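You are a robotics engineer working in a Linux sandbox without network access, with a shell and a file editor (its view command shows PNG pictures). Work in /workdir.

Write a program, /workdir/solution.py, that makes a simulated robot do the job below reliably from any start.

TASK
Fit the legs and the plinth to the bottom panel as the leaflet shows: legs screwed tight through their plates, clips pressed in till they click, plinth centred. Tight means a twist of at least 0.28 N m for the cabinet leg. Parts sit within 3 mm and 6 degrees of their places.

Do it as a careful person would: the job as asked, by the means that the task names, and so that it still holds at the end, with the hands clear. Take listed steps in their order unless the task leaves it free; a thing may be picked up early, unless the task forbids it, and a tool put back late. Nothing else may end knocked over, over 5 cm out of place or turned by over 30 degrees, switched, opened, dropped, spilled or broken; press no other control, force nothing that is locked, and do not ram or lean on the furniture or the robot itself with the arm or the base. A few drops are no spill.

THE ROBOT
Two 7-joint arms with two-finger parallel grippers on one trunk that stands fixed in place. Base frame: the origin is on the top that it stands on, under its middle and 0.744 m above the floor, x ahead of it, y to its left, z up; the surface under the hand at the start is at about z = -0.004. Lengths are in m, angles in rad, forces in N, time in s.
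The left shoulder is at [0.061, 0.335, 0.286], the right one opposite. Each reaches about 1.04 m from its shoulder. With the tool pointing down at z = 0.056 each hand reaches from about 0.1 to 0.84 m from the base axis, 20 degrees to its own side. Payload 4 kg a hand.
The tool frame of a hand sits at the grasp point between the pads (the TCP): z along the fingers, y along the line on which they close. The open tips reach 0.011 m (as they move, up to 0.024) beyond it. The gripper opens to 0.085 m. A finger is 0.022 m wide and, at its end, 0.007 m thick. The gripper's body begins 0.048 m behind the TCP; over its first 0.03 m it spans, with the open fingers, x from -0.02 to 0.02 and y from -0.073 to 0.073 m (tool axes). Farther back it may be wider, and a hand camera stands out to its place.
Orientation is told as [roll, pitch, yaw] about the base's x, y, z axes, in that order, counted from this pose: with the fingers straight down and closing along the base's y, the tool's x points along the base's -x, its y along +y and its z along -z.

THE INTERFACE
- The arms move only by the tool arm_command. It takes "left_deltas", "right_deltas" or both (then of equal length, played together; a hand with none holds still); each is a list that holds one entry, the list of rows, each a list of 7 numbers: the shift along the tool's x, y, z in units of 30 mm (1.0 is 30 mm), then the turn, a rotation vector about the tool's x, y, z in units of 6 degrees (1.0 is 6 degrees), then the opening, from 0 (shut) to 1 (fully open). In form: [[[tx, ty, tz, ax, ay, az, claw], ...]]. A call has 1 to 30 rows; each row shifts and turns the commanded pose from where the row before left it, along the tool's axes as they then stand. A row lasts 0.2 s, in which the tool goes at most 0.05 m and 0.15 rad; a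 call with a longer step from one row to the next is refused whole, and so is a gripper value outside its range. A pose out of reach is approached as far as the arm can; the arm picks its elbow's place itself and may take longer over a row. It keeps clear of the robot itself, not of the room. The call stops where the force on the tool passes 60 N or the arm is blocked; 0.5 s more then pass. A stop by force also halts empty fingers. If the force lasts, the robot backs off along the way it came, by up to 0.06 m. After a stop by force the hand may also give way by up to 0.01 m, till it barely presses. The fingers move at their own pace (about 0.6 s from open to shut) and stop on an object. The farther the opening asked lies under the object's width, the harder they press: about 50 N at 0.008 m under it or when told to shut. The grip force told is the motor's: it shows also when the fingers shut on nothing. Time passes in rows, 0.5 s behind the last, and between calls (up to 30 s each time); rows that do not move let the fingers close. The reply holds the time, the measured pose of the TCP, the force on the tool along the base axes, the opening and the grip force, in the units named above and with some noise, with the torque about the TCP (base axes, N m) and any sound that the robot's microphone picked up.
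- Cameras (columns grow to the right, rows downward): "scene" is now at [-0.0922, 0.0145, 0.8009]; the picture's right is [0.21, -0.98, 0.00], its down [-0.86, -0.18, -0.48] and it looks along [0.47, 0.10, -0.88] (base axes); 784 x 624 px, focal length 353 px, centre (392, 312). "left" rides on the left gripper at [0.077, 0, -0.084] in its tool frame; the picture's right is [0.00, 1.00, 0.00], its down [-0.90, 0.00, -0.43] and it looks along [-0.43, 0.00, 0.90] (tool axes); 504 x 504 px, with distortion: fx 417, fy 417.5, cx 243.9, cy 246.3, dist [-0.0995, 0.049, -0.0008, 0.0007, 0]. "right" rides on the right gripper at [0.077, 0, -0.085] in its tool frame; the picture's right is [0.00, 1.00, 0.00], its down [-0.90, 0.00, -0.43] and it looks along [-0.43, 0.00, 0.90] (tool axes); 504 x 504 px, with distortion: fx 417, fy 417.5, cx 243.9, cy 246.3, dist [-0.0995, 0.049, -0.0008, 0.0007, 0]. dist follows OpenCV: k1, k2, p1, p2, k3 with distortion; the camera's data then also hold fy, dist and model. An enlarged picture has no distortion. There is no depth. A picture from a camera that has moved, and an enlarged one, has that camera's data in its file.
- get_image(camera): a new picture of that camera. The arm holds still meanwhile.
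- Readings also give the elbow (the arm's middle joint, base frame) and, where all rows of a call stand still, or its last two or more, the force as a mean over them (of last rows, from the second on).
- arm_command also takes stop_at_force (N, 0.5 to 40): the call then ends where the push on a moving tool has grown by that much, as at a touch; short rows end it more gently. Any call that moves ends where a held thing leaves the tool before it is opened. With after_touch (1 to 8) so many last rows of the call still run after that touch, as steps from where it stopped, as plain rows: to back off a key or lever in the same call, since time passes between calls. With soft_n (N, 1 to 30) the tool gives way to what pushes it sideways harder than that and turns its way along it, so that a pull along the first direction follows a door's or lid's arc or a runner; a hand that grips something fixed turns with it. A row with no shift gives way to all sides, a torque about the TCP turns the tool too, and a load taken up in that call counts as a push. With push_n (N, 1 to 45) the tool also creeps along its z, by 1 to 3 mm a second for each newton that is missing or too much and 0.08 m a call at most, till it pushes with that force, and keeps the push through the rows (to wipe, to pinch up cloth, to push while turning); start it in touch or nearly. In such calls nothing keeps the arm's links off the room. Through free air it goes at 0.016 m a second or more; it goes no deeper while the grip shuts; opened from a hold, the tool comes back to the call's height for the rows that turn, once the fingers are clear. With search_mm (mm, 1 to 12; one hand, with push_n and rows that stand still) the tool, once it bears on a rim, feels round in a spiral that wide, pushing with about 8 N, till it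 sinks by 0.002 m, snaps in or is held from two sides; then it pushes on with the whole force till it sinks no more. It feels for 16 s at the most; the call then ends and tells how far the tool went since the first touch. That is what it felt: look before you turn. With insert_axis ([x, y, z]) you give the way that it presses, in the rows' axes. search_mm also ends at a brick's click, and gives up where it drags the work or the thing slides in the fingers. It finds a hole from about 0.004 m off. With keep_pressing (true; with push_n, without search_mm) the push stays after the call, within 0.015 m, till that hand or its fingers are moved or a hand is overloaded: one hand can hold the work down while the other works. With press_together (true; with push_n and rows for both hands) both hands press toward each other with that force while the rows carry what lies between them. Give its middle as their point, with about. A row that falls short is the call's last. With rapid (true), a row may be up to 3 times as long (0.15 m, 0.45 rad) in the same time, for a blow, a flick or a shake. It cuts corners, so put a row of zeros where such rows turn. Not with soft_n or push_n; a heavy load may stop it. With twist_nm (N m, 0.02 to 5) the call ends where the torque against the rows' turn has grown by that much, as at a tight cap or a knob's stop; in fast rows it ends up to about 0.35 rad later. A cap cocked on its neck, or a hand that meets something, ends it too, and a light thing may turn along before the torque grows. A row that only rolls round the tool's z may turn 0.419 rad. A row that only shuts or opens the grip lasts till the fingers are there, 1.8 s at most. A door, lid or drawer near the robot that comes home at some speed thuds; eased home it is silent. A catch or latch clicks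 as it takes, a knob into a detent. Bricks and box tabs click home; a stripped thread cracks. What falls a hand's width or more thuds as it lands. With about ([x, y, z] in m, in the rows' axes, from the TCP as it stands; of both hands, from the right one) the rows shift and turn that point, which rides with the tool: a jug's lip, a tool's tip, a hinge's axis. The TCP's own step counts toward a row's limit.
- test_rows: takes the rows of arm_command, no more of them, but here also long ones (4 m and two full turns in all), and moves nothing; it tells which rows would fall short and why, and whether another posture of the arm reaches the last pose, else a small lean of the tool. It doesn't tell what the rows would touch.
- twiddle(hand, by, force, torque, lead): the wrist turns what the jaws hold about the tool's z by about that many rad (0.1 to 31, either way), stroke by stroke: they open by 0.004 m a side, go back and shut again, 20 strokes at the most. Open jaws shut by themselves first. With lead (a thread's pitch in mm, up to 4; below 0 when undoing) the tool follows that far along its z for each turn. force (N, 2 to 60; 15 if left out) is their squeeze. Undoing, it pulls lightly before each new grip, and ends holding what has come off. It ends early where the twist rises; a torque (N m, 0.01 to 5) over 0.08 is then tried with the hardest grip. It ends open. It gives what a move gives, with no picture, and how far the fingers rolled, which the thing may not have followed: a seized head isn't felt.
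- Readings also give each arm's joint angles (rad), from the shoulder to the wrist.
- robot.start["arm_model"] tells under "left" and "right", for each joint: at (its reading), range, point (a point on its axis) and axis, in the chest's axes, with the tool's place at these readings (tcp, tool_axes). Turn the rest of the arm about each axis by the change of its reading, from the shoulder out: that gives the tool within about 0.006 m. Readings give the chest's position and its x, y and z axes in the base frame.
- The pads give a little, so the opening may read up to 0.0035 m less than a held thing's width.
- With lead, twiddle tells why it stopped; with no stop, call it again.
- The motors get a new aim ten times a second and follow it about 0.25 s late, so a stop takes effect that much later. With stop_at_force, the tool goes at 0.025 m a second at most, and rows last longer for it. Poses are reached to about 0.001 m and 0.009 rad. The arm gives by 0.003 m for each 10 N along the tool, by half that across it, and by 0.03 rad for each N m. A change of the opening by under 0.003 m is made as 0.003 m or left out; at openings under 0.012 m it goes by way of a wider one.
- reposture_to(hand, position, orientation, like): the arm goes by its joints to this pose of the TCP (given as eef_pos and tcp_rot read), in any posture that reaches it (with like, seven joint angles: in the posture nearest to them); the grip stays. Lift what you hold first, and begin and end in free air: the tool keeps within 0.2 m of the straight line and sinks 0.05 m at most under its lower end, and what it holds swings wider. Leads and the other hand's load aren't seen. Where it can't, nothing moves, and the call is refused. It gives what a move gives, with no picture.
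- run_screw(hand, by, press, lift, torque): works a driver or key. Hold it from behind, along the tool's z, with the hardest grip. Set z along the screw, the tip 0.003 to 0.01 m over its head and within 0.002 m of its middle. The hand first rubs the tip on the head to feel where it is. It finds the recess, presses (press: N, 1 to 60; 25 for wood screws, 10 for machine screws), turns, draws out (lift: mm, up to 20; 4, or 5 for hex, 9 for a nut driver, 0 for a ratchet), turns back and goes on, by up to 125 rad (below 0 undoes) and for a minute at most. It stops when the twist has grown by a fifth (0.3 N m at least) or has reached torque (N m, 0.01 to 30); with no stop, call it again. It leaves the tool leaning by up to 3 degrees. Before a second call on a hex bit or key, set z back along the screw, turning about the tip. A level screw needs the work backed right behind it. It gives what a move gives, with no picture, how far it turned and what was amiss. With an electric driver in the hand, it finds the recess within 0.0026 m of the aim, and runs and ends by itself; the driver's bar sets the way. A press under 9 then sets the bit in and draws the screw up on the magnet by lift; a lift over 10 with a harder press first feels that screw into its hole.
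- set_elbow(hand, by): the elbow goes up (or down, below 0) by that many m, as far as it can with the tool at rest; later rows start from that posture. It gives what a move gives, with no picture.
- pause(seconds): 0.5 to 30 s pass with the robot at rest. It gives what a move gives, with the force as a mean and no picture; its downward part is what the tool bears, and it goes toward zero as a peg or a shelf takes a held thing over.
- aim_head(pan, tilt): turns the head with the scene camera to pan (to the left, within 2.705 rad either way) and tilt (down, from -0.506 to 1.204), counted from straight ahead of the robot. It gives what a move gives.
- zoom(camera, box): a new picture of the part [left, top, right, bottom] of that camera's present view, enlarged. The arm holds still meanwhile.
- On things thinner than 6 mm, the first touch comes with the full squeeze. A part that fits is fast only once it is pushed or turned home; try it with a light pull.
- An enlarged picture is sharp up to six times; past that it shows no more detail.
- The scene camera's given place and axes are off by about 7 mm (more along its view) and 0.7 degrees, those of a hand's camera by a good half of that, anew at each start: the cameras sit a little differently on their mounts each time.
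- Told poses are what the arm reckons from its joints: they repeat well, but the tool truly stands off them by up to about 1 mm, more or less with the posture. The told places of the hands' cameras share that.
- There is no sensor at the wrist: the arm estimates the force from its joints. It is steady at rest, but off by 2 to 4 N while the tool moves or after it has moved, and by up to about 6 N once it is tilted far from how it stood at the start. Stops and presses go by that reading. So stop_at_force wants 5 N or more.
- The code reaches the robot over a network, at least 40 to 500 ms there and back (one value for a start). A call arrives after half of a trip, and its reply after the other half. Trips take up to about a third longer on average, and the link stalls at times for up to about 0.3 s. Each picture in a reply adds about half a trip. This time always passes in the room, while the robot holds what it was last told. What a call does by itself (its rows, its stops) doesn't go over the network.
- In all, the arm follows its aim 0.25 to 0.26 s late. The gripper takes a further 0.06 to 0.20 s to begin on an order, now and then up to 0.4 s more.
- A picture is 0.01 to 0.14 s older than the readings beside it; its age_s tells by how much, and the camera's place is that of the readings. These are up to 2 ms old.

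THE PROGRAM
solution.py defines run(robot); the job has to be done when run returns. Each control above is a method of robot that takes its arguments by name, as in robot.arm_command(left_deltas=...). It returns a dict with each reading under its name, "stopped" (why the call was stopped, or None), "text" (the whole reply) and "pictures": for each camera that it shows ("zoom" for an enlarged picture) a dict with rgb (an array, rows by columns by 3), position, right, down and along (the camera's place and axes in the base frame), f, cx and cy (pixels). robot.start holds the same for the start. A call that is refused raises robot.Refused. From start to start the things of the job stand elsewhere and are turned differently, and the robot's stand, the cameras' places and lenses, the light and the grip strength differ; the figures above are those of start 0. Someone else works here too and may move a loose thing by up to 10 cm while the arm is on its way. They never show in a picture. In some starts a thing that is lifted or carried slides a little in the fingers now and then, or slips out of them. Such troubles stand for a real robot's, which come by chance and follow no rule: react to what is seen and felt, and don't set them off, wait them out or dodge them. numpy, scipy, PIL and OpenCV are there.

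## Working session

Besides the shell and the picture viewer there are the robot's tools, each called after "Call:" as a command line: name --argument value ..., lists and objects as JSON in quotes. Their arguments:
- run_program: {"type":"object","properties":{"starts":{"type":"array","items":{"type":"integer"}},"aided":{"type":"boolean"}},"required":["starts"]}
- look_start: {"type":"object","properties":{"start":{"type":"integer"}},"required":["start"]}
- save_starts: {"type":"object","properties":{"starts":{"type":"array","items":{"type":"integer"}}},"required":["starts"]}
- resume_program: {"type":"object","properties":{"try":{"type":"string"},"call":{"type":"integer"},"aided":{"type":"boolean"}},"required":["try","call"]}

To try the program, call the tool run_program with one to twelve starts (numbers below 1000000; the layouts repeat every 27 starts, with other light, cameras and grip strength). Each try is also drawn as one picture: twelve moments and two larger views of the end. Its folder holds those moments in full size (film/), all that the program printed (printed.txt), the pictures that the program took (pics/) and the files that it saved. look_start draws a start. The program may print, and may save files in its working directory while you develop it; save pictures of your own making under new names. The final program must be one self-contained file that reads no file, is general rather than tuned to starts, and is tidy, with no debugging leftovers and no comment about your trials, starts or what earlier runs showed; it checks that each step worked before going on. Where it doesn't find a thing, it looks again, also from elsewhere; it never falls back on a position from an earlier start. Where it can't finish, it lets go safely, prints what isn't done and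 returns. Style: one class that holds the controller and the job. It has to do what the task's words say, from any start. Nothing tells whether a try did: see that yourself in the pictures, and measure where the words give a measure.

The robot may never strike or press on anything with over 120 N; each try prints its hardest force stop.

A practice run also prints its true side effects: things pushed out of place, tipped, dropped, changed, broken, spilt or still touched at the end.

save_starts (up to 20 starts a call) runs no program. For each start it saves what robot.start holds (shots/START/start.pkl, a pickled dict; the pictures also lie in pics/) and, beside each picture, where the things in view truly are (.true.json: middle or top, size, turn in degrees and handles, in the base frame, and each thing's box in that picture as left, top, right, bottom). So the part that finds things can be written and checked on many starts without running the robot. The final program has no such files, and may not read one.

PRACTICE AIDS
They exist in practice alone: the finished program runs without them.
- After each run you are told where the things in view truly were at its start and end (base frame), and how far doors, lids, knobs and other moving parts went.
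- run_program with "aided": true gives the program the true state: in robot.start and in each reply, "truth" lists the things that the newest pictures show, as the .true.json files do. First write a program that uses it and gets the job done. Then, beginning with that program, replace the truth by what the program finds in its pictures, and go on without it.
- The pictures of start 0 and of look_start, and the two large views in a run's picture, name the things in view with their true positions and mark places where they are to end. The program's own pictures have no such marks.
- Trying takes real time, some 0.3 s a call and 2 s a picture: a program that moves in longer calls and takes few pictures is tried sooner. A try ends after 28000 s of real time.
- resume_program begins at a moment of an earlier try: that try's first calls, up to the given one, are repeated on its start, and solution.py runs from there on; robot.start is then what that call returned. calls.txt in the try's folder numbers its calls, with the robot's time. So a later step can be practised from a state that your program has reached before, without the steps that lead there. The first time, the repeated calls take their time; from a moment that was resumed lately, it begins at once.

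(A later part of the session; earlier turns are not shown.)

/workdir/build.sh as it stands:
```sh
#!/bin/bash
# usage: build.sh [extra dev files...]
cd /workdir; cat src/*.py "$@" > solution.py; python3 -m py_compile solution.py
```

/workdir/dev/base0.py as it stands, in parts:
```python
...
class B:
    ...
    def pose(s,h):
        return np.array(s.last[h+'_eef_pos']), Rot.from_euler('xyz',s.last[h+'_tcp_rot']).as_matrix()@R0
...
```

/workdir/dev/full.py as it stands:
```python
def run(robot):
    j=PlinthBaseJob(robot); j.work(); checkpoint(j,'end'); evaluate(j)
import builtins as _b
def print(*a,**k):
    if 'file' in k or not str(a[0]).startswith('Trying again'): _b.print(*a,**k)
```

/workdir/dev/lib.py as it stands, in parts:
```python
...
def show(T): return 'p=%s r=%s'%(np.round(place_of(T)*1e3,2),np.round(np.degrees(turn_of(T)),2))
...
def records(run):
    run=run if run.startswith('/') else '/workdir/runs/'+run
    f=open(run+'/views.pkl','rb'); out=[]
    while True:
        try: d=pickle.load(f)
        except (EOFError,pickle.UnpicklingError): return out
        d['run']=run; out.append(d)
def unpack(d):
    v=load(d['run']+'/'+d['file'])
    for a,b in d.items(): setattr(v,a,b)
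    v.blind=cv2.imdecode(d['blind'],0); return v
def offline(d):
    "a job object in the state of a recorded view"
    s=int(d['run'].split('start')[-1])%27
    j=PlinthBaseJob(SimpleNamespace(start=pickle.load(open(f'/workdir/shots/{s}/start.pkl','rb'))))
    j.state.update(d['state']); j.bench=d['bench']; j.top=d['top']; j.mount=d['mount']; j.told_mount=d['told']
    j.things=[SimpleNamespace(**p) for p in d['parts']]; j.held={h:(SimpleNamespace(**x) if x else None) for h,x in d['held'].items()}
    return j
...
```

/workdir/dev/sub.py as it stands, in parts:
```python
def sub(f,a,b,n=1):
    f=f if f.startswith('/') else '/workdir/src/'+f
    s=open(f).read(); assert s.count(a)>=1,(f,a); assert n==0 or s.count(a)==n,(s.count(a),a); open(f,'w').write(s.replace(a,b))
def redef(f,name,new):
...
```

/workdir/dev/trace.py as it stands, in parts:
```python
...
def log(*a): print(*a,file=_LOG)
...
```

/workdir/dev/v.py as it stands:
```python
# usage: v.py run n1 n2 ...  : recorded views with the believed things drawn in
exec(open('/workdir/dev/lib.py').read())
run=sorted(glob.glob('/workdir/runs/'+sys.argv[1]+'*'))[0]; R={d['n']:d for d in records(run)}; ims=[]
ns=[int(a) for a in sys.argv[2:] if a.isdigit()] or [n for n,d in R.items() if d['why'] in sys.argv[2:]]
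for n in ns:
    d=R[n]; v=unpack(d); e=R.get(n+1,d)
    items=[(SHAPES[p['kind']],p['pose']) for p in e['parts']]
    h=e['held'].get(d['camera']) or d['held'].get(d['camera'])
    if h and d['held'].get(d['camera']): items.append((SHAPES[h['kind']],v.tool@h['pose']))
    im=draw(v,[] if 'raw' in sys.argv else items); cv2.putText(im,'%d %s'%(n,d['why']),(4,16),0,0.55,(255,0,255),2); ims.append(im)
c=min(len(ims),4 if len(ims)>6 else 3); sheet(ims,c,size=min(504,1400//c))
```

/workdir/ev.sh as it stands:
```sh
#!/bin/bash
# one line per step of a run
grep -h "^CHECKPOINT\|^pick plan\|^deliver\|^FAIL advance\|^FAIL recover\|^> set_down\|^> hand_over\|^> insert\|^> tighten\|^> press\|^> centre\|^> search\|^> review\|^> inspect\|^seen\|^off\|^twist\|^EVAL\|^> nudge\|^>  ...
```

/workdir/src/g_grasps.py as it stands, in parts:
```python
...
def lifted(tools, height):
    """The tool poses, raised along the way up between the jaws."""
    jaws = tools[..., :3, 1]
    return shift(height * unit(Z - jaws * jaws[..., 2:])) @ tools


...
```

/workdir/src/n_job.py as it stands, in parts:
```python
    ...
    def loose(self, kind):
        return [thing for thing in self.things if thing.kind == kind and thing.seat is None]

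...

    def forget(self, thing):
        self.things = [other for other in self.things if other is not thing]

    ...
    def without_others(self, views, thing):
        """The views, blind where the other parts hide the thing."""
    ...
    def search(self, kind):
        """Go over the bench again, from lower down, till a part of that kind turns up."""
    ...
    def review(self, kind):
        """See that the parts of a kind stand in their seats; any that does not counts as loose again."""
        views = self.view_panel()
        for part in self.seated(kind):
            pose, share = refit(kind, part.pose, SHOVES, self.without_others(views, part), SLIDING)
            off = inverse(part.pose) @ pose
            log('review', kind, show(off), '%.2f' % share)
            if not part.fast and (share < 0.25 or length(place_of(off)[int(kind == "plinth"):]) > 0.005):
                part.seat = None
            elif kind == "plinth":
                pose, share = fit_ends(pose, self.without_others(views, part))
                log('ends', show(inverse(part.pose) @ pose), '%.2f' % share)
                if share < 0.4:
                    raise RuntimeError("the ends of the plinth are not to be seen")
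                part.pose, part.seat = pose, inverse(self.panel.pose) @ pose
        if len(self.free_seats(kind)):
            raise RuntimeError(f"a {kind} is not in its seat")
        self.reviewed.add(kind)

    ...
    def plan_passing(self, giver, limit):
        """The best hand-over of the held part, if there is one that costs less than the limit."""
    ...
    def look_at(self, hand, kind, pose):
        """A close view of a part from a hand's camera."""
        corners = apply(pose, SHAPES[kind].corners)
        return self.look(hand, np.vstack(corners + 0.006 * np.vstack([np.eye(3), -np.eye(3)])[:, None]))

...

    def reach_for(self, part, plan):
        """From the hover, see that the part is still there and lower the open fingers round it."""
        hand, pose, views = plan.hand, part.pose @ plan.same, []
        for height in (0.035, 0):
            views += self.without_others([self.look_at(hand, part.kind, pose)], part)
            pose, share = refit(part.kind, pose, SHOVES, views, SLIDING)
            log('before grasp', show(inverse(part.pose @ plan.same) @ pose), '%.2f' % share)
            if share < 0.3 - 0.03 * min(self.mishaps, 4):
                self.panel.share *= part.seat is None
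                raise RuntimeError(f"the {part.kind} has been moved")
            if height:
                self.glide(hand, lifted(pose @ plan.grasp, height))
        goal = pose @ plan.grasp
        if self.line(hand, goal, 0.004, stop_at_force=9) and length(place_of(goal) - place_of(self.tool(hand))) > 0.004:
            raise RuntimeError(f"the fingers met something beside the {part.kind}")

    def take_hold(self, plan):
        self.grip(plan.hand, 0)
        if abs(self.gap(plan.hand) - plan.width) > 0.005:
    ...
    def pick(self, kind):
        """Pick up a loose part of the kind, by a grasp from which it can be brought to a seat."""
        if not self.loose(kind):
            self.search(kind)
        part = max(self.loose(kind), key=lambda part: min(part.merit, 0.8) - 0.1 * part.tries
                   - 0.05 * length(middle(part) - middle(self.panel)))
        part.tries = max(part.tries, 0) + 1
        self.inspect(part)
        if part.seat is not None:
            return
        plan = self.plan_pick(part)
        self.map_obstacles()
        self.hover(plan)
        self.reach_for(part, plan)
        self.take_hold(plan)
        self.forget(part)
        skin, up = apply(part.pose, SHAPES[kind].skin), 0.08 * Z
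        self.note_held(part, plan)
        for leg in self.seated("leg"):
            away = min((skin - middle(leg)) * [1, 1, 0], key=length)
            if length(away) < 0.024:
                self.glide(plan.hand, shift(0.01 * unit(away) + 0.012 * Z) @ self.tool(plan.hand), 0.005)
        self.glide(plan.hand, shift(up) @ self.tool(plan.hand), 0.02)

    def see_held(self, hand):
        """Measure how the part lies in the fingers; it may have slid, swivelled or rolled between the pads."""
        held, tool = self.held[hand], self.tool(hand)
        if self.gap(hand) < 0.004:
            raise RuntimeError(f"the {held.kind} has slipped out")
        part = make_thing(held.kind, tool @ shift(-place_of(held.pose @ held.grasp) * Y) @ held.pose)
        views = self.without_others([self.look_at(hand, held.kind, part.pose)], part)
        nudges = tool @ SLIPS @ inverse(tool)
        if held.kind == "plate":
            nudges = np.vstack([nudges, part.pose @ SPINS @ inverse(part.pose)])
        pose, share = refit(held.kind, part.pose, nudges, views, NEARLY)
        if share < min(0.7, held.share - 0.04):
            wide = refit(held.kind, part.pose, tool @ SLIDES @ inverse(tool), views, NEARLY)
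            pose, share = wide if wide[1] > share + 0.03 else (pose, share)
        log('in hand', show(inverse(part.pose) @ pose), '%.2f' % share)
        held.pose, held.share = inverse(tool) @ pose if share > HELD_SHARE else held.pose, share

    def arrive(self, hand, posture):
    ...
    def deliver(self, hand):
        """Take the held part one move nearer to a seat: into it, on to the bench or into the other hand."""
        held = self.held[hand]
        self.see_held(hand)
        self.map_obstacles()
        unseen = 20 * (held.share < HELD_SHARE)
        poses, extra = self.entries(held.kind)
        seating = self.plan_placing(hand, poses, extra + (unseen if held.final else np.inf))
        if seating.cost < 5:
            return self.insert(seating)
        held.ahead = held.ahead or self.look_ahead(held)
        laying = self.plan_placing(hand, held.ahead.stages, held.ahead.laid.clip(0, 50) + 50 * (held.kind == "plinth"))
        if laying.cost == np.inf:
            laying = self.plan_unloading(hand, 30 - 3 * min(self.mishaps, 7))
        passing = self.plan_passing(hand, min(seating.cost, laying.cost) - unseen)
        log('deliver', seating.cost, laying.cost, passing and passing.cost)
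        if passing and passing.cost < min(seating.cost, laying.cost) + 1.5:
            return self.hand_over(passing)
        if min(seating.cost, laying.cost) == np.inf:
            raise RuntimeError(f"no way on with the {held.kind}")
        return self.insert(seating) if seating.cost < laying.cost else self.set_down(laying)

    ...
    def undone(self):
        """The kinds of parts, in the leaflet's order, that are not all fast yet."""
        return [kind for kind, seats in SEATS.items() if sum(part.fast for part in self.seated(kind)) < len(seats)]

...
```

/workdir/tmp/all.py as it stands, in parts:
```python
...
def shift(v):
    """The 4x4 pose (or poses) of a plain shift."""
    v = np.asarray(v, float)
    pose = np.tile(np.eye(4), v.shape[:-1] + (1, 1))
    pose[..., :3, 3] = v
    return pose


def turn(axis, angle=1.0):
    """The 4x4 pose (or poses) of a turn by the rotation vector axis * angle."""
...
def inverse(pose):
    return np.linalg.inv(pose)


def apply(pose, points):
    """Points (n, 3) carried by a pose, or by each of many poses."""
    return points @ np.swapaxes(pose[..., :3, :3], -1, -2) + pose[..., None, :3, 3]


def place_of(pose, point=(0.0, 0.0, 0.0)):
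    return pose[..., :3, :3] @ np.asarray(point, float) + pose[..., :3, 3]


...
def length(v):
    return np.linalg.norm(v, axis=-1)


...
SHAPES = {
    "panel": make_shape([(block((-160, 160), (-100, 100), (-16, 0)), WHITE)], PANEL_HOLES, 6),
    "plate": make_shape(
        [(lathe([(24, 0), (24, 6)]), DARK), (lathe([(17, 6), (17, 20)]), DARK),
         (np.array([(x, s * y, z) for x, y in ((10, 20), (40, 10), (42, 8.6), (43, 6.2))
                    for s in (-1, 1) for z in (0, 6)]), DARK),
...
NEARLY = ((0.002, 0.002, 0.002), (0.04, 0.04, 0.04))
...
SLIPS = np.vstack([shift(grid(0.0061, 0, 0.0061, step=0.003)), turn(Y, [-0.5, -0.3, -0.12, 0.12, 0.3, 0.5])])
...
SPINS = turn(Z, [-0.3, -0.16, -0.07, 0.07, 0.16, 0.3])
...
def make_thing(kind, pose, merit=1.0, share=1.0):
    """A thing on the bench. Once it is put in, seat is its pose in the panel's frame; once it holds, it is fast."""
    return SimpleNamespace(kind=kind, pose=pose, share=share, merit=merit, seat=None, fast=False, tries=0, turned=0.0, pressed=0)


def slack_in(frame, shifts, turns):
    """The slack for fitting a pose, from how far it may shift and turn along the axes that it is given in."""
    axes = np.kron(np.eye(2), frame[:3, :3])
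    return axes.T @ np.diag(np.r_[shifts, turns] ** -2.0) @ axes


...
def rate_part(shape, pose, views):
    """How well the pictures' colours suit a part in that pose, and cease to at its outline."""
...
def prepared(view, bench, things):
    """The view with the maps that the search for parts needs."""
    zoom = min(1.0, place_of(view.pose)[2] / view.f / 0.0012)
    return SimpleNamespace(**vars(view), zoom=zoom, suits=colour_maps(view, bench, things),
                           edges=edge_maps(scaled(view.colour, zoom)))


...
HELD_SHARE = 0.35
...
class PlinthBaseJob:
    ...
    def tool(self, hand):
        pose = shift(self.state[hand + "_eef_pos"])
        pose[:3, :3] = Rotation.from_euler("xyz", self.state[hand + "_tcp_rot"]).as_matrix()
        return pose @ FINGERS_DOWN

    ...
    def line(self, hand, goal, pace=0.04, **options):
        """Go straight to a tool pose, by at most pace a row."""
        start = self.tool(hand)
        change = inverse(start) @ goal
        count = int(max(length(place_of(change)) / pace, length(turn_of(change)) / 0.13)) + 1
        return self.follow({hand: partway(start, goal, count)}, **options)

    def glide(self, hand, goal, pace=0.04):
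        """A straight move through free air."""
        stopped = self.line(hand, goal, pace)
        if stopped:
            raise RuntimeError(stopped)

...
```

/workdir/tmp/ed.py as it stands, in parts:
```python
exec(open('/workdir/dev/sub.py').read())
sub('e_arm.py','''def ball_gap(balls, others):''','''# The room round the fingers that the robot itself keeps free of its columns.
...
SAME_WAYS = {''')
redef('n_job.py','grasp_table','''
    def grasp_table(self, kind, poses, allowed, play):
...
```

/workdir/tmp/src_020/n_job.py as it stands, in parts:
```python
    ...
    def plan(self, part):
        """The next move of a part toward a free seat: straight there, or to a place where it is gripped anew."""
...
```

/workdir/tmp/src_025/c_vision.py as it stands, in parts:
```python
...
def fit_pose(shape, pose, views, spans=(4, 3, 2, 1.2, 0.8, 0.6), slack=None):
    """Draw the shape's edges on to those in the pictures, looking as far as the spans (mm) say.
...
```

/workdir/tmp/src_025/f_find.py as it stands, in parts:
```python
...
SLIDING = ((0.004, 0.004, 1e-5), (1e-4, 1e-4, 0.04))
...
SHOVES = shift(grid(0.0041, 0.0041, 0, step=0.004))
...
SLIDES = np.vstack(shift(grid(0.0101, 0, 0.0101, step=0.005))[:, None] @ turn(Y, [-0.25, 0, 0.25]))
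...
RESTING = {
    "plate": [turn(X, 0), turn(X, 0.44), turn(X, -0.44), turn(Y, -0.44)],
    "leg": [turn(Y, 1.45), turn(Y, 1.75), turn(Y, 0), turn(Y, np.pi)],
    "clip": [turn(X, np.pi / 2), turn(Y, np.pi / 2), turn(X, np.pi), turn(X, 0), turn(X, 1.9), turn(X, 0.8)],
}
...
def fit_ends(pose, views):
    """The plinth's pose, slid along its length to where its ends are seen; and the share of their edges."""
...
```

```bash
cd /workdir && export OMP_NUM_THREADS=1 && grep -h "#102 \|#106 \|#112 " runs/025_start31/trace.txt | sed 's/.*STOP//' | cut -c1-260; for r in 023_start0 023_start3 025_start31 025_start32 025_start41 025_start40; do echo $r; ./ev.sh $r | grep -A1 '!!' | grep -v '^--' | cut -c1-130 | head -14; done; python3 dev/v.py 025_start31 43 44 45 46 48 50
```

```text
 stopped in row 9 (left hand): the force on the tool changed by as much as was asked; the commanded pose now lies on the row's line, as far along as the tool got {'stopped in row 9 (left hand)': "the force on the tool changed by as much as was asked; the comma
 stopped in row 9 (left hand): the force on the tool changed by as much as was asked; the commanded pose now lies on the row's line, as far along as the tool got {'stopped in row 9 (left hand)': "the force on the tool changed by as much as was asked; the comma
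 stopped in row 9 (left hand): the force on the tool changed by as much as was asked; the commanded pose now lies on the row's line, as far along as the tool got {'stopped in row 9 (left hand)': "the force on the tool changed by as much as was asked; the comma
023_start0
157 plate insert !! stopped (left hand): the held thing left the tool; the co
160 plate @0.59,0.441 0.19/0.19 !! the plate is not where it was
173 plate @0.514,0.56 0.60/0.93 pick l 2.9/5.2
187 plate insert (0.0 -0.4 5.4) (-0.4 0.2 5.5) (0.7 0.1 5.3) (-0.0 0.0 5.2) (1.4 0.1 5.4) (1.1 0.5 5.4) (-0.6 1.8 5.3) (-1.5 -0.1 
264 plate [inf 10 None] set_down !! no clear way for the left arm
266 plate [inf 11 None] set_down !! no clear way for the left arm
268 plate [inf 11 None] set_down !! no clear way for the left arm
270 plate [inf 11 None] set_down !! no clear way for the left arm
272 plate [inf 10 None] set_down !! no clear way for the left arm
274 plate [inf 10 None] set_down
446 leg insert !! the panel is not where it was
462 leg insert (0.0 1.0 2.2)
474 leg @-0.272,-0.213 0.59/0.91 pick l 0.4/0.4 !! no clear way for the left arm
483 leg @-0.279,-0.218 0.57/0.88 pick l 1.6/2.6 !! no clear way for the left arm
023_start3
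132 plate @0.474,0.458 0.67/1.07 pick l 0.5/0.5 !! stopped in row 4 (left hand): the held thing left the too
147 plate @0.472,0.457 0.69/1.07 pick l 0.9/1.6
176 plate @0.328,-0.569 0.18/0.39 !! the plate is not where it was
191 plate search @0.542,0.059 0.77/1.11 pick r 1.2/1.8
256 plate insert !! stopped (right hand): the held thing left the tool; the c
259 plate @0.378,-0.101 0.74/1.06 pick l 1.7/3.8
348 leg @0.419,-0.27 0.59/0.81 !! no way to take the leg to a seat
355 leg @0.165,-0.27 0.61/0.77 pick r 1.7/2.3 !! reposture_to was refused: it found no way there; nothing 
363 leg @0.42,-0.27 0.55/0.77 !! no way to take the leg to a seat
369 leg @0.164,-0.272 0.54/0.73 pick r 3.8/6.8 !! reposture_to was refused: it found no way there; nothing 
379 leg @0.281,-0.657 0.65/0.87 pick r 4.1/5.8 !! the fingers met something beside the leg
393 leg @0.42,-0.272 0.62/0.83 !! no way to take the leg to a seat
400 leg @0.163,-0.273 0.56/0.69 pick r 5.1/7.6 !! no clear way for the right arm
406 leg @0.276,-0.656 0.62/0.81 pick l 3.6/6.2 !! the fingers met something beside the leg
025_start31
96 plate insert (-0.9 -2.2 1.8) (0.4 0.3 4.8) (-0.1 -0.5 5.0) (-0.6 0.2 5.1) (1.1 -0.7 5.3) (0.8 1.0 5.2) (0.1 1.0 5.0) (-1.1 0.2 
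172 plate [inf 6 None] set_down !! the plate has slid in the fingers
179 plate [inf 6 None] set_down
203 plate insert !! stopped (left hand): the held thing left the tool; the co
206 plate @0.641,0.599 0.75/1.16 pick l 2.0/3.8
317 leg insert !! the leg has slid in the fingers
322 leg insert (-5.2 0.9 3.1)
762 clip insert !! the panel is not where it was
781 clip insert (-0.4 0.1 -0.1)
815 clip [inf 9 5] hand_over !! stopped (right hand): the arm was blocked; the commanded 
824 clip [inf 9 7] hand_over
025_start32
198 plate insert !! stopped (left hand): the held thing left the tool; the co
203 plate @0.406,0.528 0.68/1.12 pick l 1.5/2.6
373 leg insert !! the leg has slid in the fingers
378 leg insert (-1.3 0.4 3.0)
770 clip @0.449,0.704 0.70/1.11 !! no way to take the clip to a seat
779 clip @0.449,0.705 0.68/1.11 !! no way to take the clip to a seat
785 clip @0.449,0.706 0.68/1.12 !! no way to take the clip to a seat
792 clip @0.449,0.705 0.68/1.11 !! no way to take the clip to a seat
798 clip @0.449,0.705 0.72/1.15 !! no way to take the clip to a seat
804 clip @0.449,0.705 0.71/1.12 !! no way to take the clip to a seat
810 clip @0.45,0.705 0.68/1.12 !! no way to take the clip to a seat
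816 clip @0.449,0.705 0.70/1.04 !! no way to take the clip to a seat
822 clip @0.448,0.705 0.70/1.15 !! no way to take the clip to a seat
828 clip @0.448,0.705 0.72/1.16 !! no way to take the clip to a seat
025_start41
133 plate insert !! stopped (left hand): the held thing left the tool; the co
136 plate @0.591,0.548 0.69/1.14 pick l 1.0/1.3
635 clip insert !! the panel is not where it was
653 clip insert !! the clip has slid in the fingers
659 clip insert !! the clip has slid in the fingers
665 clip insert !! the clip has slid in the fingers
670 clip [6 inf None] insert !! the clip has slid in the fingers
674 clip insert (-0.1 0.6 -0.8)
718 clip insert !! stopped (right hand): the held thing left the tool; the c
722 clip @0.345,0.03 0.72/1.18 pick l 1.2/6.5
025_start40
149 plate @0.651,0.388 0.77/1.23 pick l 0.7/0.8 !! the fingers did not close on the part
166 plate @0.651,0.389 0.10/0.31 !! the plate is not where it was
179 plate @0.705,0.366 0.64/1.06 pick r 2.8/4.6 !! the fingers did not close on the part
197 plate @0.705,0.366 0.75/1.19 pick r 3.7/5.6
```

View /workdir/tmp/a.png

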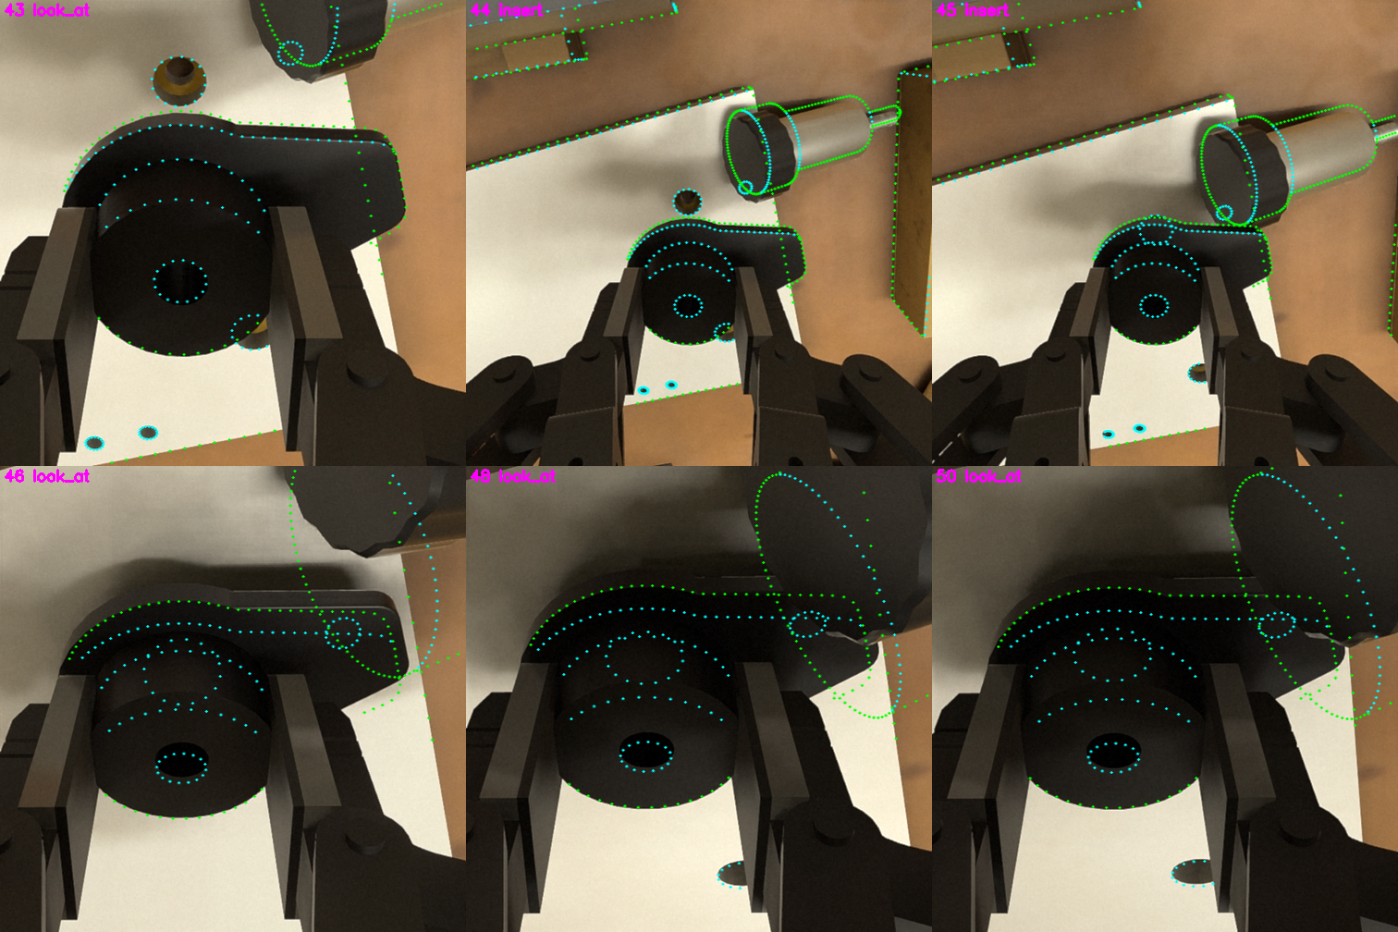

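```bash
cd /workdir && export OMP_NUM_THREADS=1 && cat > tr.sh <<'E'
#!/bin/bash
# tr.sh run from to : trace between two checkpoints
sed -n "/^CHECKPOINT $2 /,/^CHECKPOINT $3 /p" /workdir/runs/$1/trace.txt | sed -E 's/ real [0-9]*\([^)]*\)//; s/ T \[[^]]*\]//; s/t=[0-9.]*\([^)]*\)//; s/arm_comma //; s/\{.stop_at_force.: ([0-9]*)\}/s\1/; s/STOP stopped[^:]*: (the force on the tool changed by as much as was asked)?/STOP /; s/; the comm.*//; s/ pics.*//; s/^ *//; s/, / /g' | cut -c1-${4:-130} | grep -v "^> \|reposture l p\|reposture r p"
E
chmod +x tr.sh; ./tr.sh 025_start40 149 166 | tail -14;  ./tr.sh 025_start40 179 197 | tail -14; ./tr.sh 025_start41 653 674 | grep -v FAIL
```

```text
pick plan left 0.7 of 0.8 w34 [0. 0. 0.] p=(-3.6 -1.0 32.6) r=(21.6 2.8 -163.7)
#157  l p [0.6655 0.4048 0.144] F [-0.5 2.5 0.1] w 0.0485 0.2   
view 66 left look_at
before grasp p=(-0.5 -0.1 -0.0) r=(0.0 -0.0 -0.1) 0.85
#161  l p [0.6527 0.3867 0.0711] F [0.9 2.1 -0.2] w 0.0485 0.0   
view 67 left look_at
before grasp p=(-0.5 -0.1 -0.0) r=(0.0 -0.0 -0.1) 0.42
#163  l p [0.6535 0.3862 0.0342] F [0.3 1.9 1.6] w 0.0485 0.2 s9  
#164  l p [0.6533 0.386 0.0353] F [0.9 1.7 0.8] w 0.0 25.3   
FAIL pick the fingers did not close on the part
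FAIL advance the fingers did not close on the part
#165  l p [0.6532 0.386 0.0352] F [0.9 1.7 0.8] w 0.008 0.1   
#166  l p [0.653 0.386 0.1101] F [0.7 1.3 -0.6] w 0.008 0.1   
CHECKPOINT 166 plate
pick plan right 2.8 of 4.6 w34 [0. 0. 0.] p=(-5.1 8.8 30.5) r=(-46.7 27.0 112.7)
#189  r p [0.6418 0.3471 0.1301] F [-0.8 -3.1 0.7] w 0.048 0.0   
view 77 right look_at
before grasp p=(0.1 0.8 0.0) r=(-0.0 -0.0 0.1) 0.79
#192  r p [0.6983 0.36 0.0786] F [-0.3 -1.6 1.9] w 0.0485 0.1   
view 78 right look_at
before grasp p=(0.1 0.9 0.0) r=(0.0 0.0 -0.1) 0.51
#194  r p [0.6955 0.3557 0.0238] F [0.4 -2.0 1.8] w 0.048 0.1 s9  
#195  r p [0.6958 0.3558 0.0246] F [0.2 -1.4 2.9] w 0.0432 35.7   
FAIL pick the fingers did not close on the part
FAIL advance the fingers did not close on the part
#196  r p [0.6954 0.3558 0.0233] F [-0.1 -2.8 0.5] w 0.0508 0.1   
#197  r p [0.695 0.3559 0.0971] F [-0.4 -1.1 0.8] w 0.0508 0.0   
CHECKPOINT 197 plate
CHECKPOINT 653 clip
view 157 right look_at
in hand p=(0.1 0.3 -0.7) r=(0.2 -0.1 0.1) 0.85
view 158 right look_at
in hand p=(-0.0 -7.5 1.3) r=(-16.2 -0.1 -0.1) 0.82
#659  r p [0.3083 0.2579 0.1159] F [-0.1 -1.2 1.3] w 0.0339 72.2   
CHECKPOINT 659 clip
view 159 right look_at
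in hand p=(0.0 0.2 0.0) r=(0.1 -0.1 -0.1) 0.82
view 160 right look_at
in hand p=(-0.1 7.7 0.7) r=(16.0 0.0 -0.1) 0.80
#665  r p [0.2464 0.3359 0.1159] F [0.2 -1.6 2.0] w 0.0339 71.9   
CHECKPOINT 665 clip
view 161 right look_at
in hand p=(-0.0 0.0 0.2) r=(0.0 0.0 0.0) 0.83
view 162 right look_at
in hand p=(0.3 -7.5 0.7) r=(-15.9 -0.1 0.0) 0.80
#670  r p [0.3077 0.2583 0.1158] F [-0.6 -1.6 1.0] w 0.0339 71.9   
CHECKPOINT 670 clip
view 163 right look_at
in hand p=(-0.1 -0.1 0.2) r=(0.1 -0.1 -0.1) 0.81
deliver 6.055053281765809 inf None
view 164 right look_at
in hand p=(0.1 6.3 2.7) r=(17.5 0.1 -0.0) 0.84
#674  r p [0.3098 0.2606 0.1125] F [0.8 -1.5 1.5] w 0.0339 71.7   
CHECKPOINT 674 clip
```

```bash
cd /workdir && export OMP_NUM_THREADS=1 && python3 dev/v.py 025_start40 66 67 77 78 && cp tmp/a.png tmp/b.png && python3 dev/v.py 025_start41 157 158 160 && python3 -c "
import cv2,numpy as np
a=cv2.imread('tmp/a.png'); b=cv2.imread('tmp/b.png'); h=b.shape[0]//2
r=np.hstack([b[:h],b[h:,:h]]); a=np.hstack([a[:h],np.zeros((h,r.shape[1]-a.shape[1],3),np.uint8)]); cv2.imwrite('tmp/a.png',cv2.resize(np.vstack([r,a]),None,fx=.75,fy=.75,interpolation=cv2.INTER_AREA))"; ./tr.sh 025_start41 635 653 | head -20; sed -n "/^CHECKPOINT 653 /,/^CHECKPOINT 665 /p" runs/025_start41/trace.txt | grep reposture | sed -E 's/.*dq/dq/' | cut -c1-100
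```

```text
CHECKPOINT 635 clip
view 150 right look_at
in hand p=(0.3 1.5 -1.2) r=(-0.3 -0.1 0.9) 0.77
view 151 right look_at
in hand p=(-0.0 0.1 -0.1) r=(-0.6 0.4 -0.8) 0.68
view 152 right insert
#642  r p [0.3201 0.2516 0.0696] F [0.8 -1.3 2.8] w 0.0339 71.8 s8  
view 153 right insert
panel p=(-2.3 -0.7 -2.3) r=(-0.0 0.0 -1.0) 0.16
FAIL insert the panel is not where it was
FAIL deliver the panel is not where it was
FAIL advance the panel is not where it was
#644  r p [0.3201 0.2516 0.07] F [0.7 -1.3 2.7] w 0.0339 71.5   
#645  r p [0.3204 0.2517 0.1201] F [1.6 -0.8 0.4] w 0.0339 71.7   
#648  l p [0.3343 0.3815 0.2825] F [1.7 0.9 0.3] w 0.0851 0.1   
view 154 left scan
#650  l p [0.3092 0.3381 0.2807] F [1.8 0.1 0.7] w 0.0851 0.1   
view 155 left scan
#652  l p [0.3784 0.3571 0.2786] F [0.6 -0.6 0.7] w 0.0851 0.1   
view 156 left scan
dq 0.65 off 0.02 q [-1.14  0.24 -0.01  1.35 -0.21  1.42  1.68]  
dq 0.66 off 0.06 q [-1.77  0.45  0.06  0.7  -0.03  1.7   1.68]  
dq 0.73 off 0.02 q [ 1.22  0.84  0.02  1.2   0.08  0.96 -0.57]  
dq 0.63 off 0.03 q [-2.39  0.45  0.03  0.7  -0.01  1.7   1.69]  
dq 1.30 off 0.03 q [ 1.    0.88 -0.18  1.01 -0.24  1.19  0.72]  
dq 1.74 off 0.06 q [ 1.31  1.03 -0.06  0.81  0.13  1.22  2.44]  
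```

View /workdir/tmp/a.png

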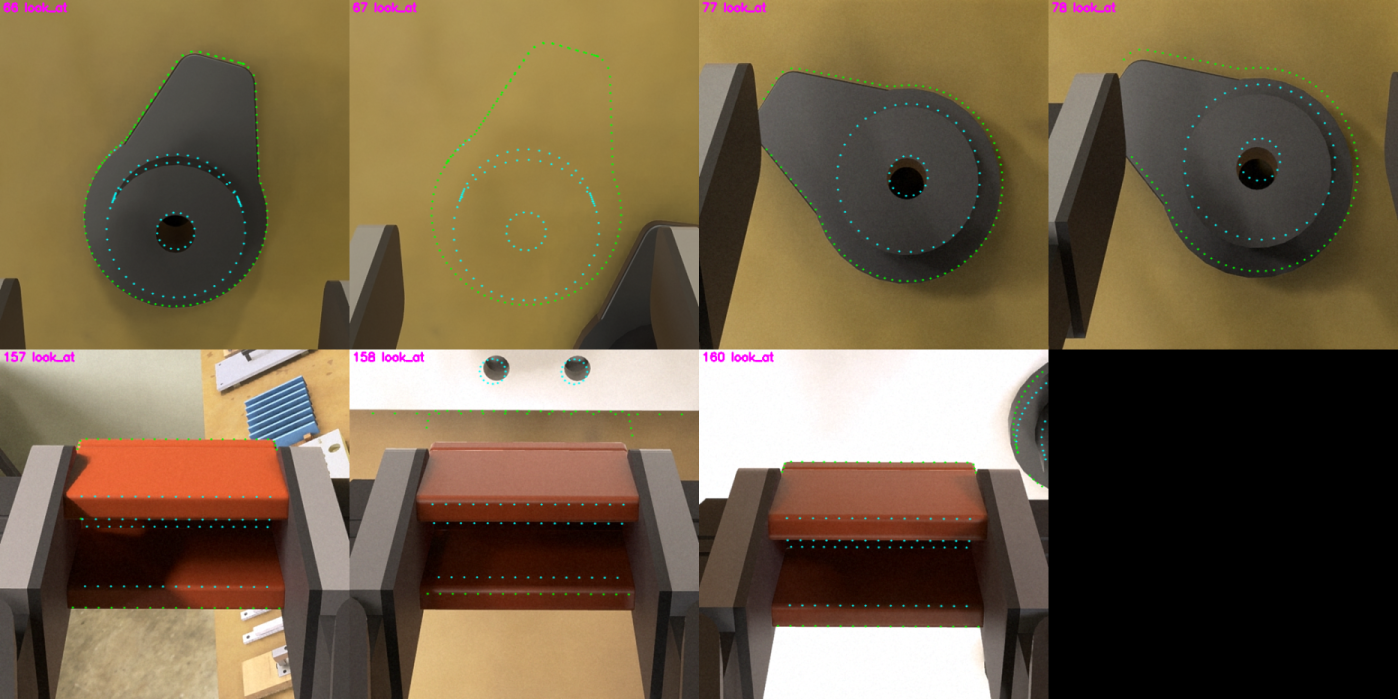

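```bash
cd /workdir && export OMP_NUM_THREADS=1 && sed -n '/^def fit_pose/,/^def [a-z]/p' src/c_vision.py; cat dev/v.py; cat > dev/t45.py <<'E'
# in-hand fits: edge share alone against share + colour
exec(open('dev/lib.py').read()); log=lambda *a:None
runs=[os.path.basename(r) for r in sorted(glob.glob('runs/025_start*'))]
for run in runs[int(sys.argv[1])::2]:
    R=records(run); n=0
    for k,d in enumerate(R[:-1]):
        h=d['camera']
        if d['why']!='look_at' or not d['held'].get(h) or d['held'][h]['kind']=='plinth': continue
        j=offline(d); held=j.held[h]; tool=j.tool(h); S=SHAPES[held.kind]
        part=make_thing(held.kind, tool @ shift(-place_of(held.pose @ held.grasp) * Y) @ held.pose)
        views=[prepared(v,j.bench,j.things+[part]) for v in j.without_others([unpack(d)],part)]
        nudges=np.vstack([np.eye(4)[None],tool@SLIPS@inverse(tool)])
        if held.kind=='plate': nudges=np.vstack([nudges,part.pose@SPINS@inverse(part.pose)])
        F=[fit_pose(S,g,views,(3,2,1.5,1.5),slack_in(g,*NEARLY)) for g in nudges@part.pose]
        sh=np.array([f[1] for f in F]); ra=np.array([rate_part(S,f[0],views) for f in F]); mv=np.array([length(apply(f[0],S.skin)-apply(F[0][0],S.skin)).mean() for f in F])
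        a=(sh-3*mv-0.02*(mv>0)).argmax(); b=(sh+0.5*ra-3*mv-0.02*(mv>0)).argmax(); n+=1
        if max(mv[a],mv[b])>0.0015: print(run[9:],k,held.kind,'was %.2f'%held.share,'| %.2f %.2f'%(sh[0],ra[0]),*['| %.1f %.2f %.2f'%(mv[i]*1e3,sh[i],ra[i]) for i in ([a,b] if a!=b else [a])],flush=True)
E
(python3 dev/t45.py 0 > tmp/o1.txt & python3 dev/t45.py 1 > tmp/o2.txt; wait); cat tmp/o1.txt tmp/o2.txt
```

```text
def fit_pose(shape, pose, views, spans=(4, 3, 2, 1.2, 0.8, 0.6), slack=None):
    """Draw the shape's edges on to those in the pictures, looking as far as the spans (mm) say.

    slack is the 6x6 stiffness that ties the pose (shift and turn in its own frame) to the first guess.
    Returns the pose and the share of the edges that were found in place.
    """
    guess = pose
    slack = np.diag([0.02 ** -2] * 3 + [0.4 ** -2] * 3) if slack is None else slack
    share = 0.0
    for span in np.array(spans) * 1e-3:
        off = inverse(guess) @ pose
        matrix, vector = slack.copy(), -slack @ np.r_[place_of(off), turn_of(off)]
        found = total = 0.0
        for view in views:
            index, pixels, normals, outline = drawn_edges(shape, pose, view)
            if len(index) < 8:
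                continue
            points = shape.edge[index]
            scale = view.f / length(apply(pose, points) - place_of(view.pose)).mean()
            reach = max(span * scale, 2.5)
            offset, contrast = find_edges(view.soft, pixels, normals, reach)
            worth = np.where(outline, 1.0, 0.5)
            window = reach * (0.4 + 250 * max(span - 0.003, 0))
            trust = contrast ** 2 / (contrast ** 2 + 0.04 ** 2) / (1 + (offset / window) ** 2) ** 2
            moves = [np.broadcast_to(axis, points.shape) for axis in np.eye(3)] + [np.cross(axis, points) for axis in np.eye(3)]
            slopes = np.stack([((project(view, apply(pose, points + 1e-5 * move)) - pixels) * normals).sum(1) * 1e5
                               for move in moves], 1)
            weighted = slopes.T * worth * trust / reach ** 2
            matrix += weighted @ slopes
            vector += weighted @ offset
            found, total = found + worth @ trust, total + worth.sum()
        if total == 0:
            return guess, 0.0
        step = np.linalg.solve(matrix, vector)
        pose, share = pose @ shift(step[:3]) @ turn(step[3:]), found / max(total, 40)
    return pose, share


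def scaled(image, zoom):
# usage: v.py run n1 n2 ...  : recorded views with the believed things drawn in
exec(open('/workdir/dev/lib.py').read())
run=sorted(glob.glob('/workdir/runs/'+sys.argv[1]+'*'))[0]; R={d['n']:d for d in records(run)}; ims=[]
ns=[int(a) for a in sys.argv[2:] if a.isdigit()] or [n for n,d in R.items() if d['why'] in sys.argv[2:]]
for n in ns:
    d=R[n]; v=unpack(d); e=R.get(n+1,d)
    items=[(SHAPES[p['kind']],p['pose']) for p in e['parts']]
    h=e['held'].get(d['camera']) or d['held'].get(d['camera'])
    if h and d['held'].get(d['camera']): items.append((SHAPES[h['kind']],v.tool@h['pose']))
    im=draw(v,[] if 'raw' in sys.argv else items); cv2.putText(im,'%d %s'%(n,d['why']),(4,16),0,0.55,(255,0,255),2); ims.append(im)
c=min(len(ims),4 if len(ims)>6 else 3); sheet(ims,c,size=min(504,1400//c))
31 46 plate was 0.77 | 0.43 0.25 | 0.0 0.43 0.25 | 3.2 0.44 0.31
31 65 plate was 0.72 | 0.66 0.60 | 0.0 0.66 0.60 | 2.9 0.64 0.70
31 69 plate was 0.66 | 0.55 0.77 | 3.9 0.60 0.66 | 0.0 0.55 0.77
31 117 leg was 1.00 | 0.56 0.57 | 2.1 0.59 0.54 | 0.0 0.56 0.57
31 118 leg was 0.59 | 0.47 0.34 | 2.5 0.59 0.37
31 123 leg was 0.63 | 0.45 0.03 | 4.5 0.70 0.03
31 147 leg was 0.67 | 0.53 0.48 | 1.6 0.58 0.52
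31 192 clip was 1.00 | 0.64 0.96 | 3.0 0.82 0.98
31 217 clip was 1.00 | 0.69 0.95 | 3.2 0.77 0.97
37 168 clip was 1.00 | 0.70 0.98 | 2.5 0.77 1.00
37 169 clip was 0.80 | 0.40 0.93 | 3.3 0.86 1.00
37 216 clip was 0.74 | 0.72 0.95 | 3.6 0.75 0.96
37 224 clip was 0.76 | 0.55 0.00 | 4.1 0.58 0.00 | 4.0 0.45 0.55
37 225 clip was 0.59 | 0.58 0.00 | 6.7 0.63 0.00
37 226 clip was 0.63 | 0.58 0.44 | 4.0 0.63 0.55
37 227 clip was 0.64 | 0.67 0.37 | 0.0 0.67 0.37 | 6.4 0.68 0.57
37 228 clip was 0.67 | 0.69 0.42 | 0.0 0.69 0.42 | 6.6 0.68 0.60
37 229 clip was 0.69 | 0.57 0.48 | 6.4 0.66 0.60
37 233 clip was 1.00 | 0.42 0.94 | 6.7 0.53 0.96
42 95 leg was 1.00 | 0.44 0.62 | 3.2 0.75 0.52
32 127 leg was 0.70 | 0.48 0.10 | 1.5 0.64 0.16
32 134 leg was 0.91 | 0.20 0.12 | 5.0 0.51 0.10
32 136 leg was 0.82 | 0.47 0.01 | 2.8 0.80 0.02
32 174 clip was 1.00 | 0.75 0.69 | 2.3 0.84 0.78
32 180 clip was 1.00 | 0.48 0.94 | 2.2 0.90 0.98
32 183 clip was 1.00 | 0.74 0.78 | 2.6 0.78 0.80
32 184 clip was 0.77 | 0.67 0.72 | 0.0 0.67 0.72 | 2.8 0.68 0.78
38 95 leg was 1.00 | 0.54 0.53 | 2.6 0.66 0.58
38 168 clip was 1.00 | 0.76 0.99 | 2.7 0.84 1.00
41 158 clip was 0.85 | 0.67 0.84 | 6.1 0.75 0.64 | 0.0 0.67 0.84
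41 160 clip was 0.82 | 0.44 0.71 | 6.2 0.62 0.83
41 162 clip was 0.83 | 0.61 0.83 | 6.4 0.73 0.64 | 3.5 0.63 0.87
41 164 clip was 0.81 | 0.45 0.69 | 6.9 0.65 0.89
41 166 clip was 0.87 | 0.58 0.92 | 6.7 0.67 0.94
41 175 clip was 1.00 | 0.64 0.97 | 2.2 0.84 0.96
```

```bash
cd /workdir && export OMP_NUM_THREADS=1 && python3 - <<'E'
import glob,re
out=[]
for f in glob.glob('runs/02[345]_*/trace.txt'):
    L=open(f).read().split('\n'); first=None
    for i,l in enumerate(L):
        if l.startswith('CHECKPOINT'): first=None; tag=l[11:]
        if l.startswith('before grasp'):
            s=float(l.split()[-1])
            if first is None: first=s
            else: out.append((round(s/first,2),first,s,f[5:-10].replace('_start','/'),tag,any(x.startswith('FAIL') for x in L[i:i+5]))); first=None
print(len(out)); print(*sorted(out)[:22],sep='\n')
E
```

```text
285
(0.49, 0.85, 0.42, '025/40', '149 plate', True)
(0.61, 0.74, 0.45, '023/7', '146 plate', True)
(0.65, 0.4, 0.26, '023/25', '546 leg', True)
(0.65, 0.79, 0.51, '025/40', '179 plate', True)
(0.67, 0.48, 0.32, '025/41', '546 leg', False)
(0.73, 0.56, 0.41, '023/0', '661 leg', False)
(0.79, 0.71, 0.56, '025/40', '197 plate', False)
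(0.8, 0.45, 0.36, '025/40', '604 leg', False)
(0.82, 0.8, 0.66, '025/37', '96 plate', False)
(0.83, 0.46, 0.38, '025/38', '483 leg', False)
(0.83, 0.66, 0.55, '025/42', '265 leg', False)
(0.84, 0.44, 0.37, '023/25', '367 leg', False)
(0.85, 0.39, 0.33, '025/32', '553 leg', False)
(0.85, 0.4, 0.34, '023/25', '489 leg', False)
(0.85, 0.4, 0.34, '025/41', '404 leg', False)
(0.85, 0.46, 0.39, '023/25', '424 leg', False)
(0.86, 0.37, 0.32, '025/32', '615 leg', False)
(0.86, 0.57, 0.49, '023/1', '574 leg', False)
(0.86, 0.59, 0.51, '023/8', '245 leg', False)
(0.86, 0.63, 0.54, '023/1', '221 leg', False)
(0.86, 0.71, 0.61, '025/41', '267 leg', False)
(0.86, 0.8, 0.69, '025/31', '799 clip', False)
```

```bash
cd /workdir && export OMP_NUM_THREADS=1 && (python3 dev/t35.py 0 tmp/src_025 > tmp/o1.txt & python3 dev/t35.py 1 tmp/src_025 > tmp/o2.txt; wait); cat tmp/o1.txt tmp/o2.txt > tmp/stock_old.txt; python3 - <<'E'
exec(open('dev/sub.py').read())
redef('f_find.py','refit','''
def refit(kind, before, nudges, views, slack, maps=()):
    """The part that fits close views best, and the colour maps if any, starting from the pose under each nudge."""
    def fit(guess, spans=(3, 2, 1.5, 1.5)):
        pose, share = fit_pose(SHAPES[kind], guess, views, spans, slack_in(guess, *slack))
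        return make_thing(kind, pose, share + 0.5 * rate_part(SHAPES[kind], pose, maps), share)

    part = fit(before)
    for _ in range(3):
        best = max(map(fit, nudges @ part.pose), key=lambda other: other.merit - 3 * length(place_of(other.pose - part.pose)))
        if best.merit < part.merit + 0.02:
            break
        part = best
    part.pose = fit(part.pose, (1, 0.7, 0.6, 0.6)).pose
    if kind == "plinth":
        # Its long edges do not tell where it is along its length.
        part.pose = part.pose @ shift(place_of(inverse(part.pose) @ before) * X)
    return part
''')
sub('n_job.py','''            pose, share = refit(kind, part.pose, SHOVES, self.without_others(views, part), SLIDING)
            off = inverse(part.pose) @ pose
            log('review', kind, show(off), '%.2f' % share)
            if not part.fast and (share < 0.25 or''','''            seen = refit(kind, part.pose, SHOVES, self.without_others(views, part), SLIDING)
            off = inverse(part.pose) @ seen.pose
            log('review', kind, show(off), '%.2f' % seen.share)
            if not part.fast and (seen.share < 0.25 or''')
sub('n_job.py','fit_ends(pose, self.without_others','fit_ends(seen.pose, self.without_others')
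redef('n_job.py','reach_for','''
    def reach_for(self, part, plan):
        """From the hover, see that the part is still there and lower the open fingers round it."""
        hand, seen, views = plan.hand, make_thing(part.kind, part.pose @ plan.same, share=0), []
        for height in (0.035, 0):
            least = max(0.3 - 0.03 * min(self.mishaps, 4), 0.62 * seen.share)
            views += self.without_others([self.look_at(hand, part.kind, seen.pose)], part)
            seen = refit(part.kind, seen.pose, SHOVES, views, SLIDING)
            log('before grasp', show(inverse(part.pose @ plan.same) @ seen.pose), '%.2f' % seen.share)
            if seen.share < least:
                self.panel.share *= part.seat is None
                raise RuntimeError(f"the {part.kind} has been moved")
            if height:
                self.glide(hand, lifted(seen.pose @ plan.grasp, height))
        goal = seen.pose @ plan.grasp
        if self.line(hand, goal, 0.004, stop_at_force=9) and length(place_of(goal) - place_of(self.tool(hand))) > 0.004:
            raise RuntimeError(f"the fingers met something beside the {part.kind}")
''')
sub('n_job.py','''        pose, share = refit(held.kind, part.pose, nudges, views, NEARLY)
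        if share < min(0.7, held.share - 0.04):
            wide = refit(held.kind, part.pose, tool @ SLIDES @ inverse(tool), views, NEARLY)
            pose, share = wide if wide[1] > share + 0.03 else (pose, share)
        log('in hand', show(inverse(part.pose) @ pose), '%.2f' % share)
        held.pose, held.share = inverse(tool) @ pose if share > HELD_SHARE else held.pose, share
''','''        maps = [prepared(view, self.bench, [*self.things, part]) for view in views if held.kind != "plinth"]
        seen = refit(held.kind, part.pose, nudges, views, NEARLY, maps)
        if seen.share < min(0.7, held.share - 0.04):
            wide = refit(held.kind, part.pose, tool @ SLIDES @ inverse(tool), views, NEARLY, maps)
            seen = wide if wide.merit > seen.merit + 0.03 else seen
        log('in hand', show(inverse(part.pose) @ seen.pose), '%.2f' % seen.share)
        held.pose, held.share = inverse(tool) @ seen.pose if seen.share > HELD_SHARE else held.pose, seen.share
''')
sub('n_job.py','''        """Pick up a loose part of the kind, by a grasp from which it can be brought to a seat."""
        if not self.loose(kind):
            self.search(kind)
        part = max(self.loose(kind), key''','''        """Pick up a loose part of the kind, or one that is in the way, by a grasp from which it can reach a seat."""
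        if not self.loose(kind):
            self.search(kind)
        part = max(self.in_the_way() or self.loose(kind), key''')
sub('n_job.py','''    def forget(self, thing):''','''    def in_the_way(self):
        """The small parts that lie loose on the panel."""
        return [part for kind in RESTING for part in self.loose(kind) if part.tries < 4
                and (np.abs(apply(inverse(self.panel.pose) @ part.pose, SHAPES[kind].skin)) < (0.155, 0.095, 1)).all(1).any()]

    def forget(self, thing):''')
sub('n_job.py','''        unseen = 20 * (held.share < HELD_SHARE)
''','''        unseen, due = 20 * (held.share < HELD_SHARE), held.kind == self.undone()[0]
''')
sub('n_job.py','(unseen if held.final else np.inf)','(unseen if held.final and due else np.inf)')
sub('n_job.py','passing = self.plan_passing(hand, min(seating.cost, laying.cost) - unseen)','passing = due and self.plan_passing(hand, min(seating.cost, laying.cost) - unseen)')
sub('f_find.py','turn(X, -0.44), turn(Y, -0.44)],','turn(X, -0.44), turn(Y, -0.44), turn(X, np.pi), turn(X, 2.03), turn(X, -2.03)],')
E
(python3 dev/t35.py 0 > tmp/o1.txt & python3 dev/t35.py 1 > tmp/o2.txt; wait); cat tmp/o1.txt tmp/o2.txt > tmp/stock_new.txt; diff <(sed 's/ t[0-9]* / /' tmp/stock_old.txt) <(sed 's/ t[0-9]* / /' tmp/stock_new.txt) | grep '^[<>]' | cut -c1-170
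```

```text
< 233 10 MISS plate (0.549, 0.052) | false 
> 233 10 MISS plate (0.549, 0.052) | false p0.33/0.35
```

```bash
cd /workdir && grep -c MISS tmp/stock_new.txt; wc -l tmp/stock_new.txt; ./build.sh dev/trace.py dev/full.py && cp -r src tmp/src_026 && df -h . | tail -1
```

```text
2
28 tmp/stock_new.txt
/dev/vda        252G  4.7G   77G   6% /
```

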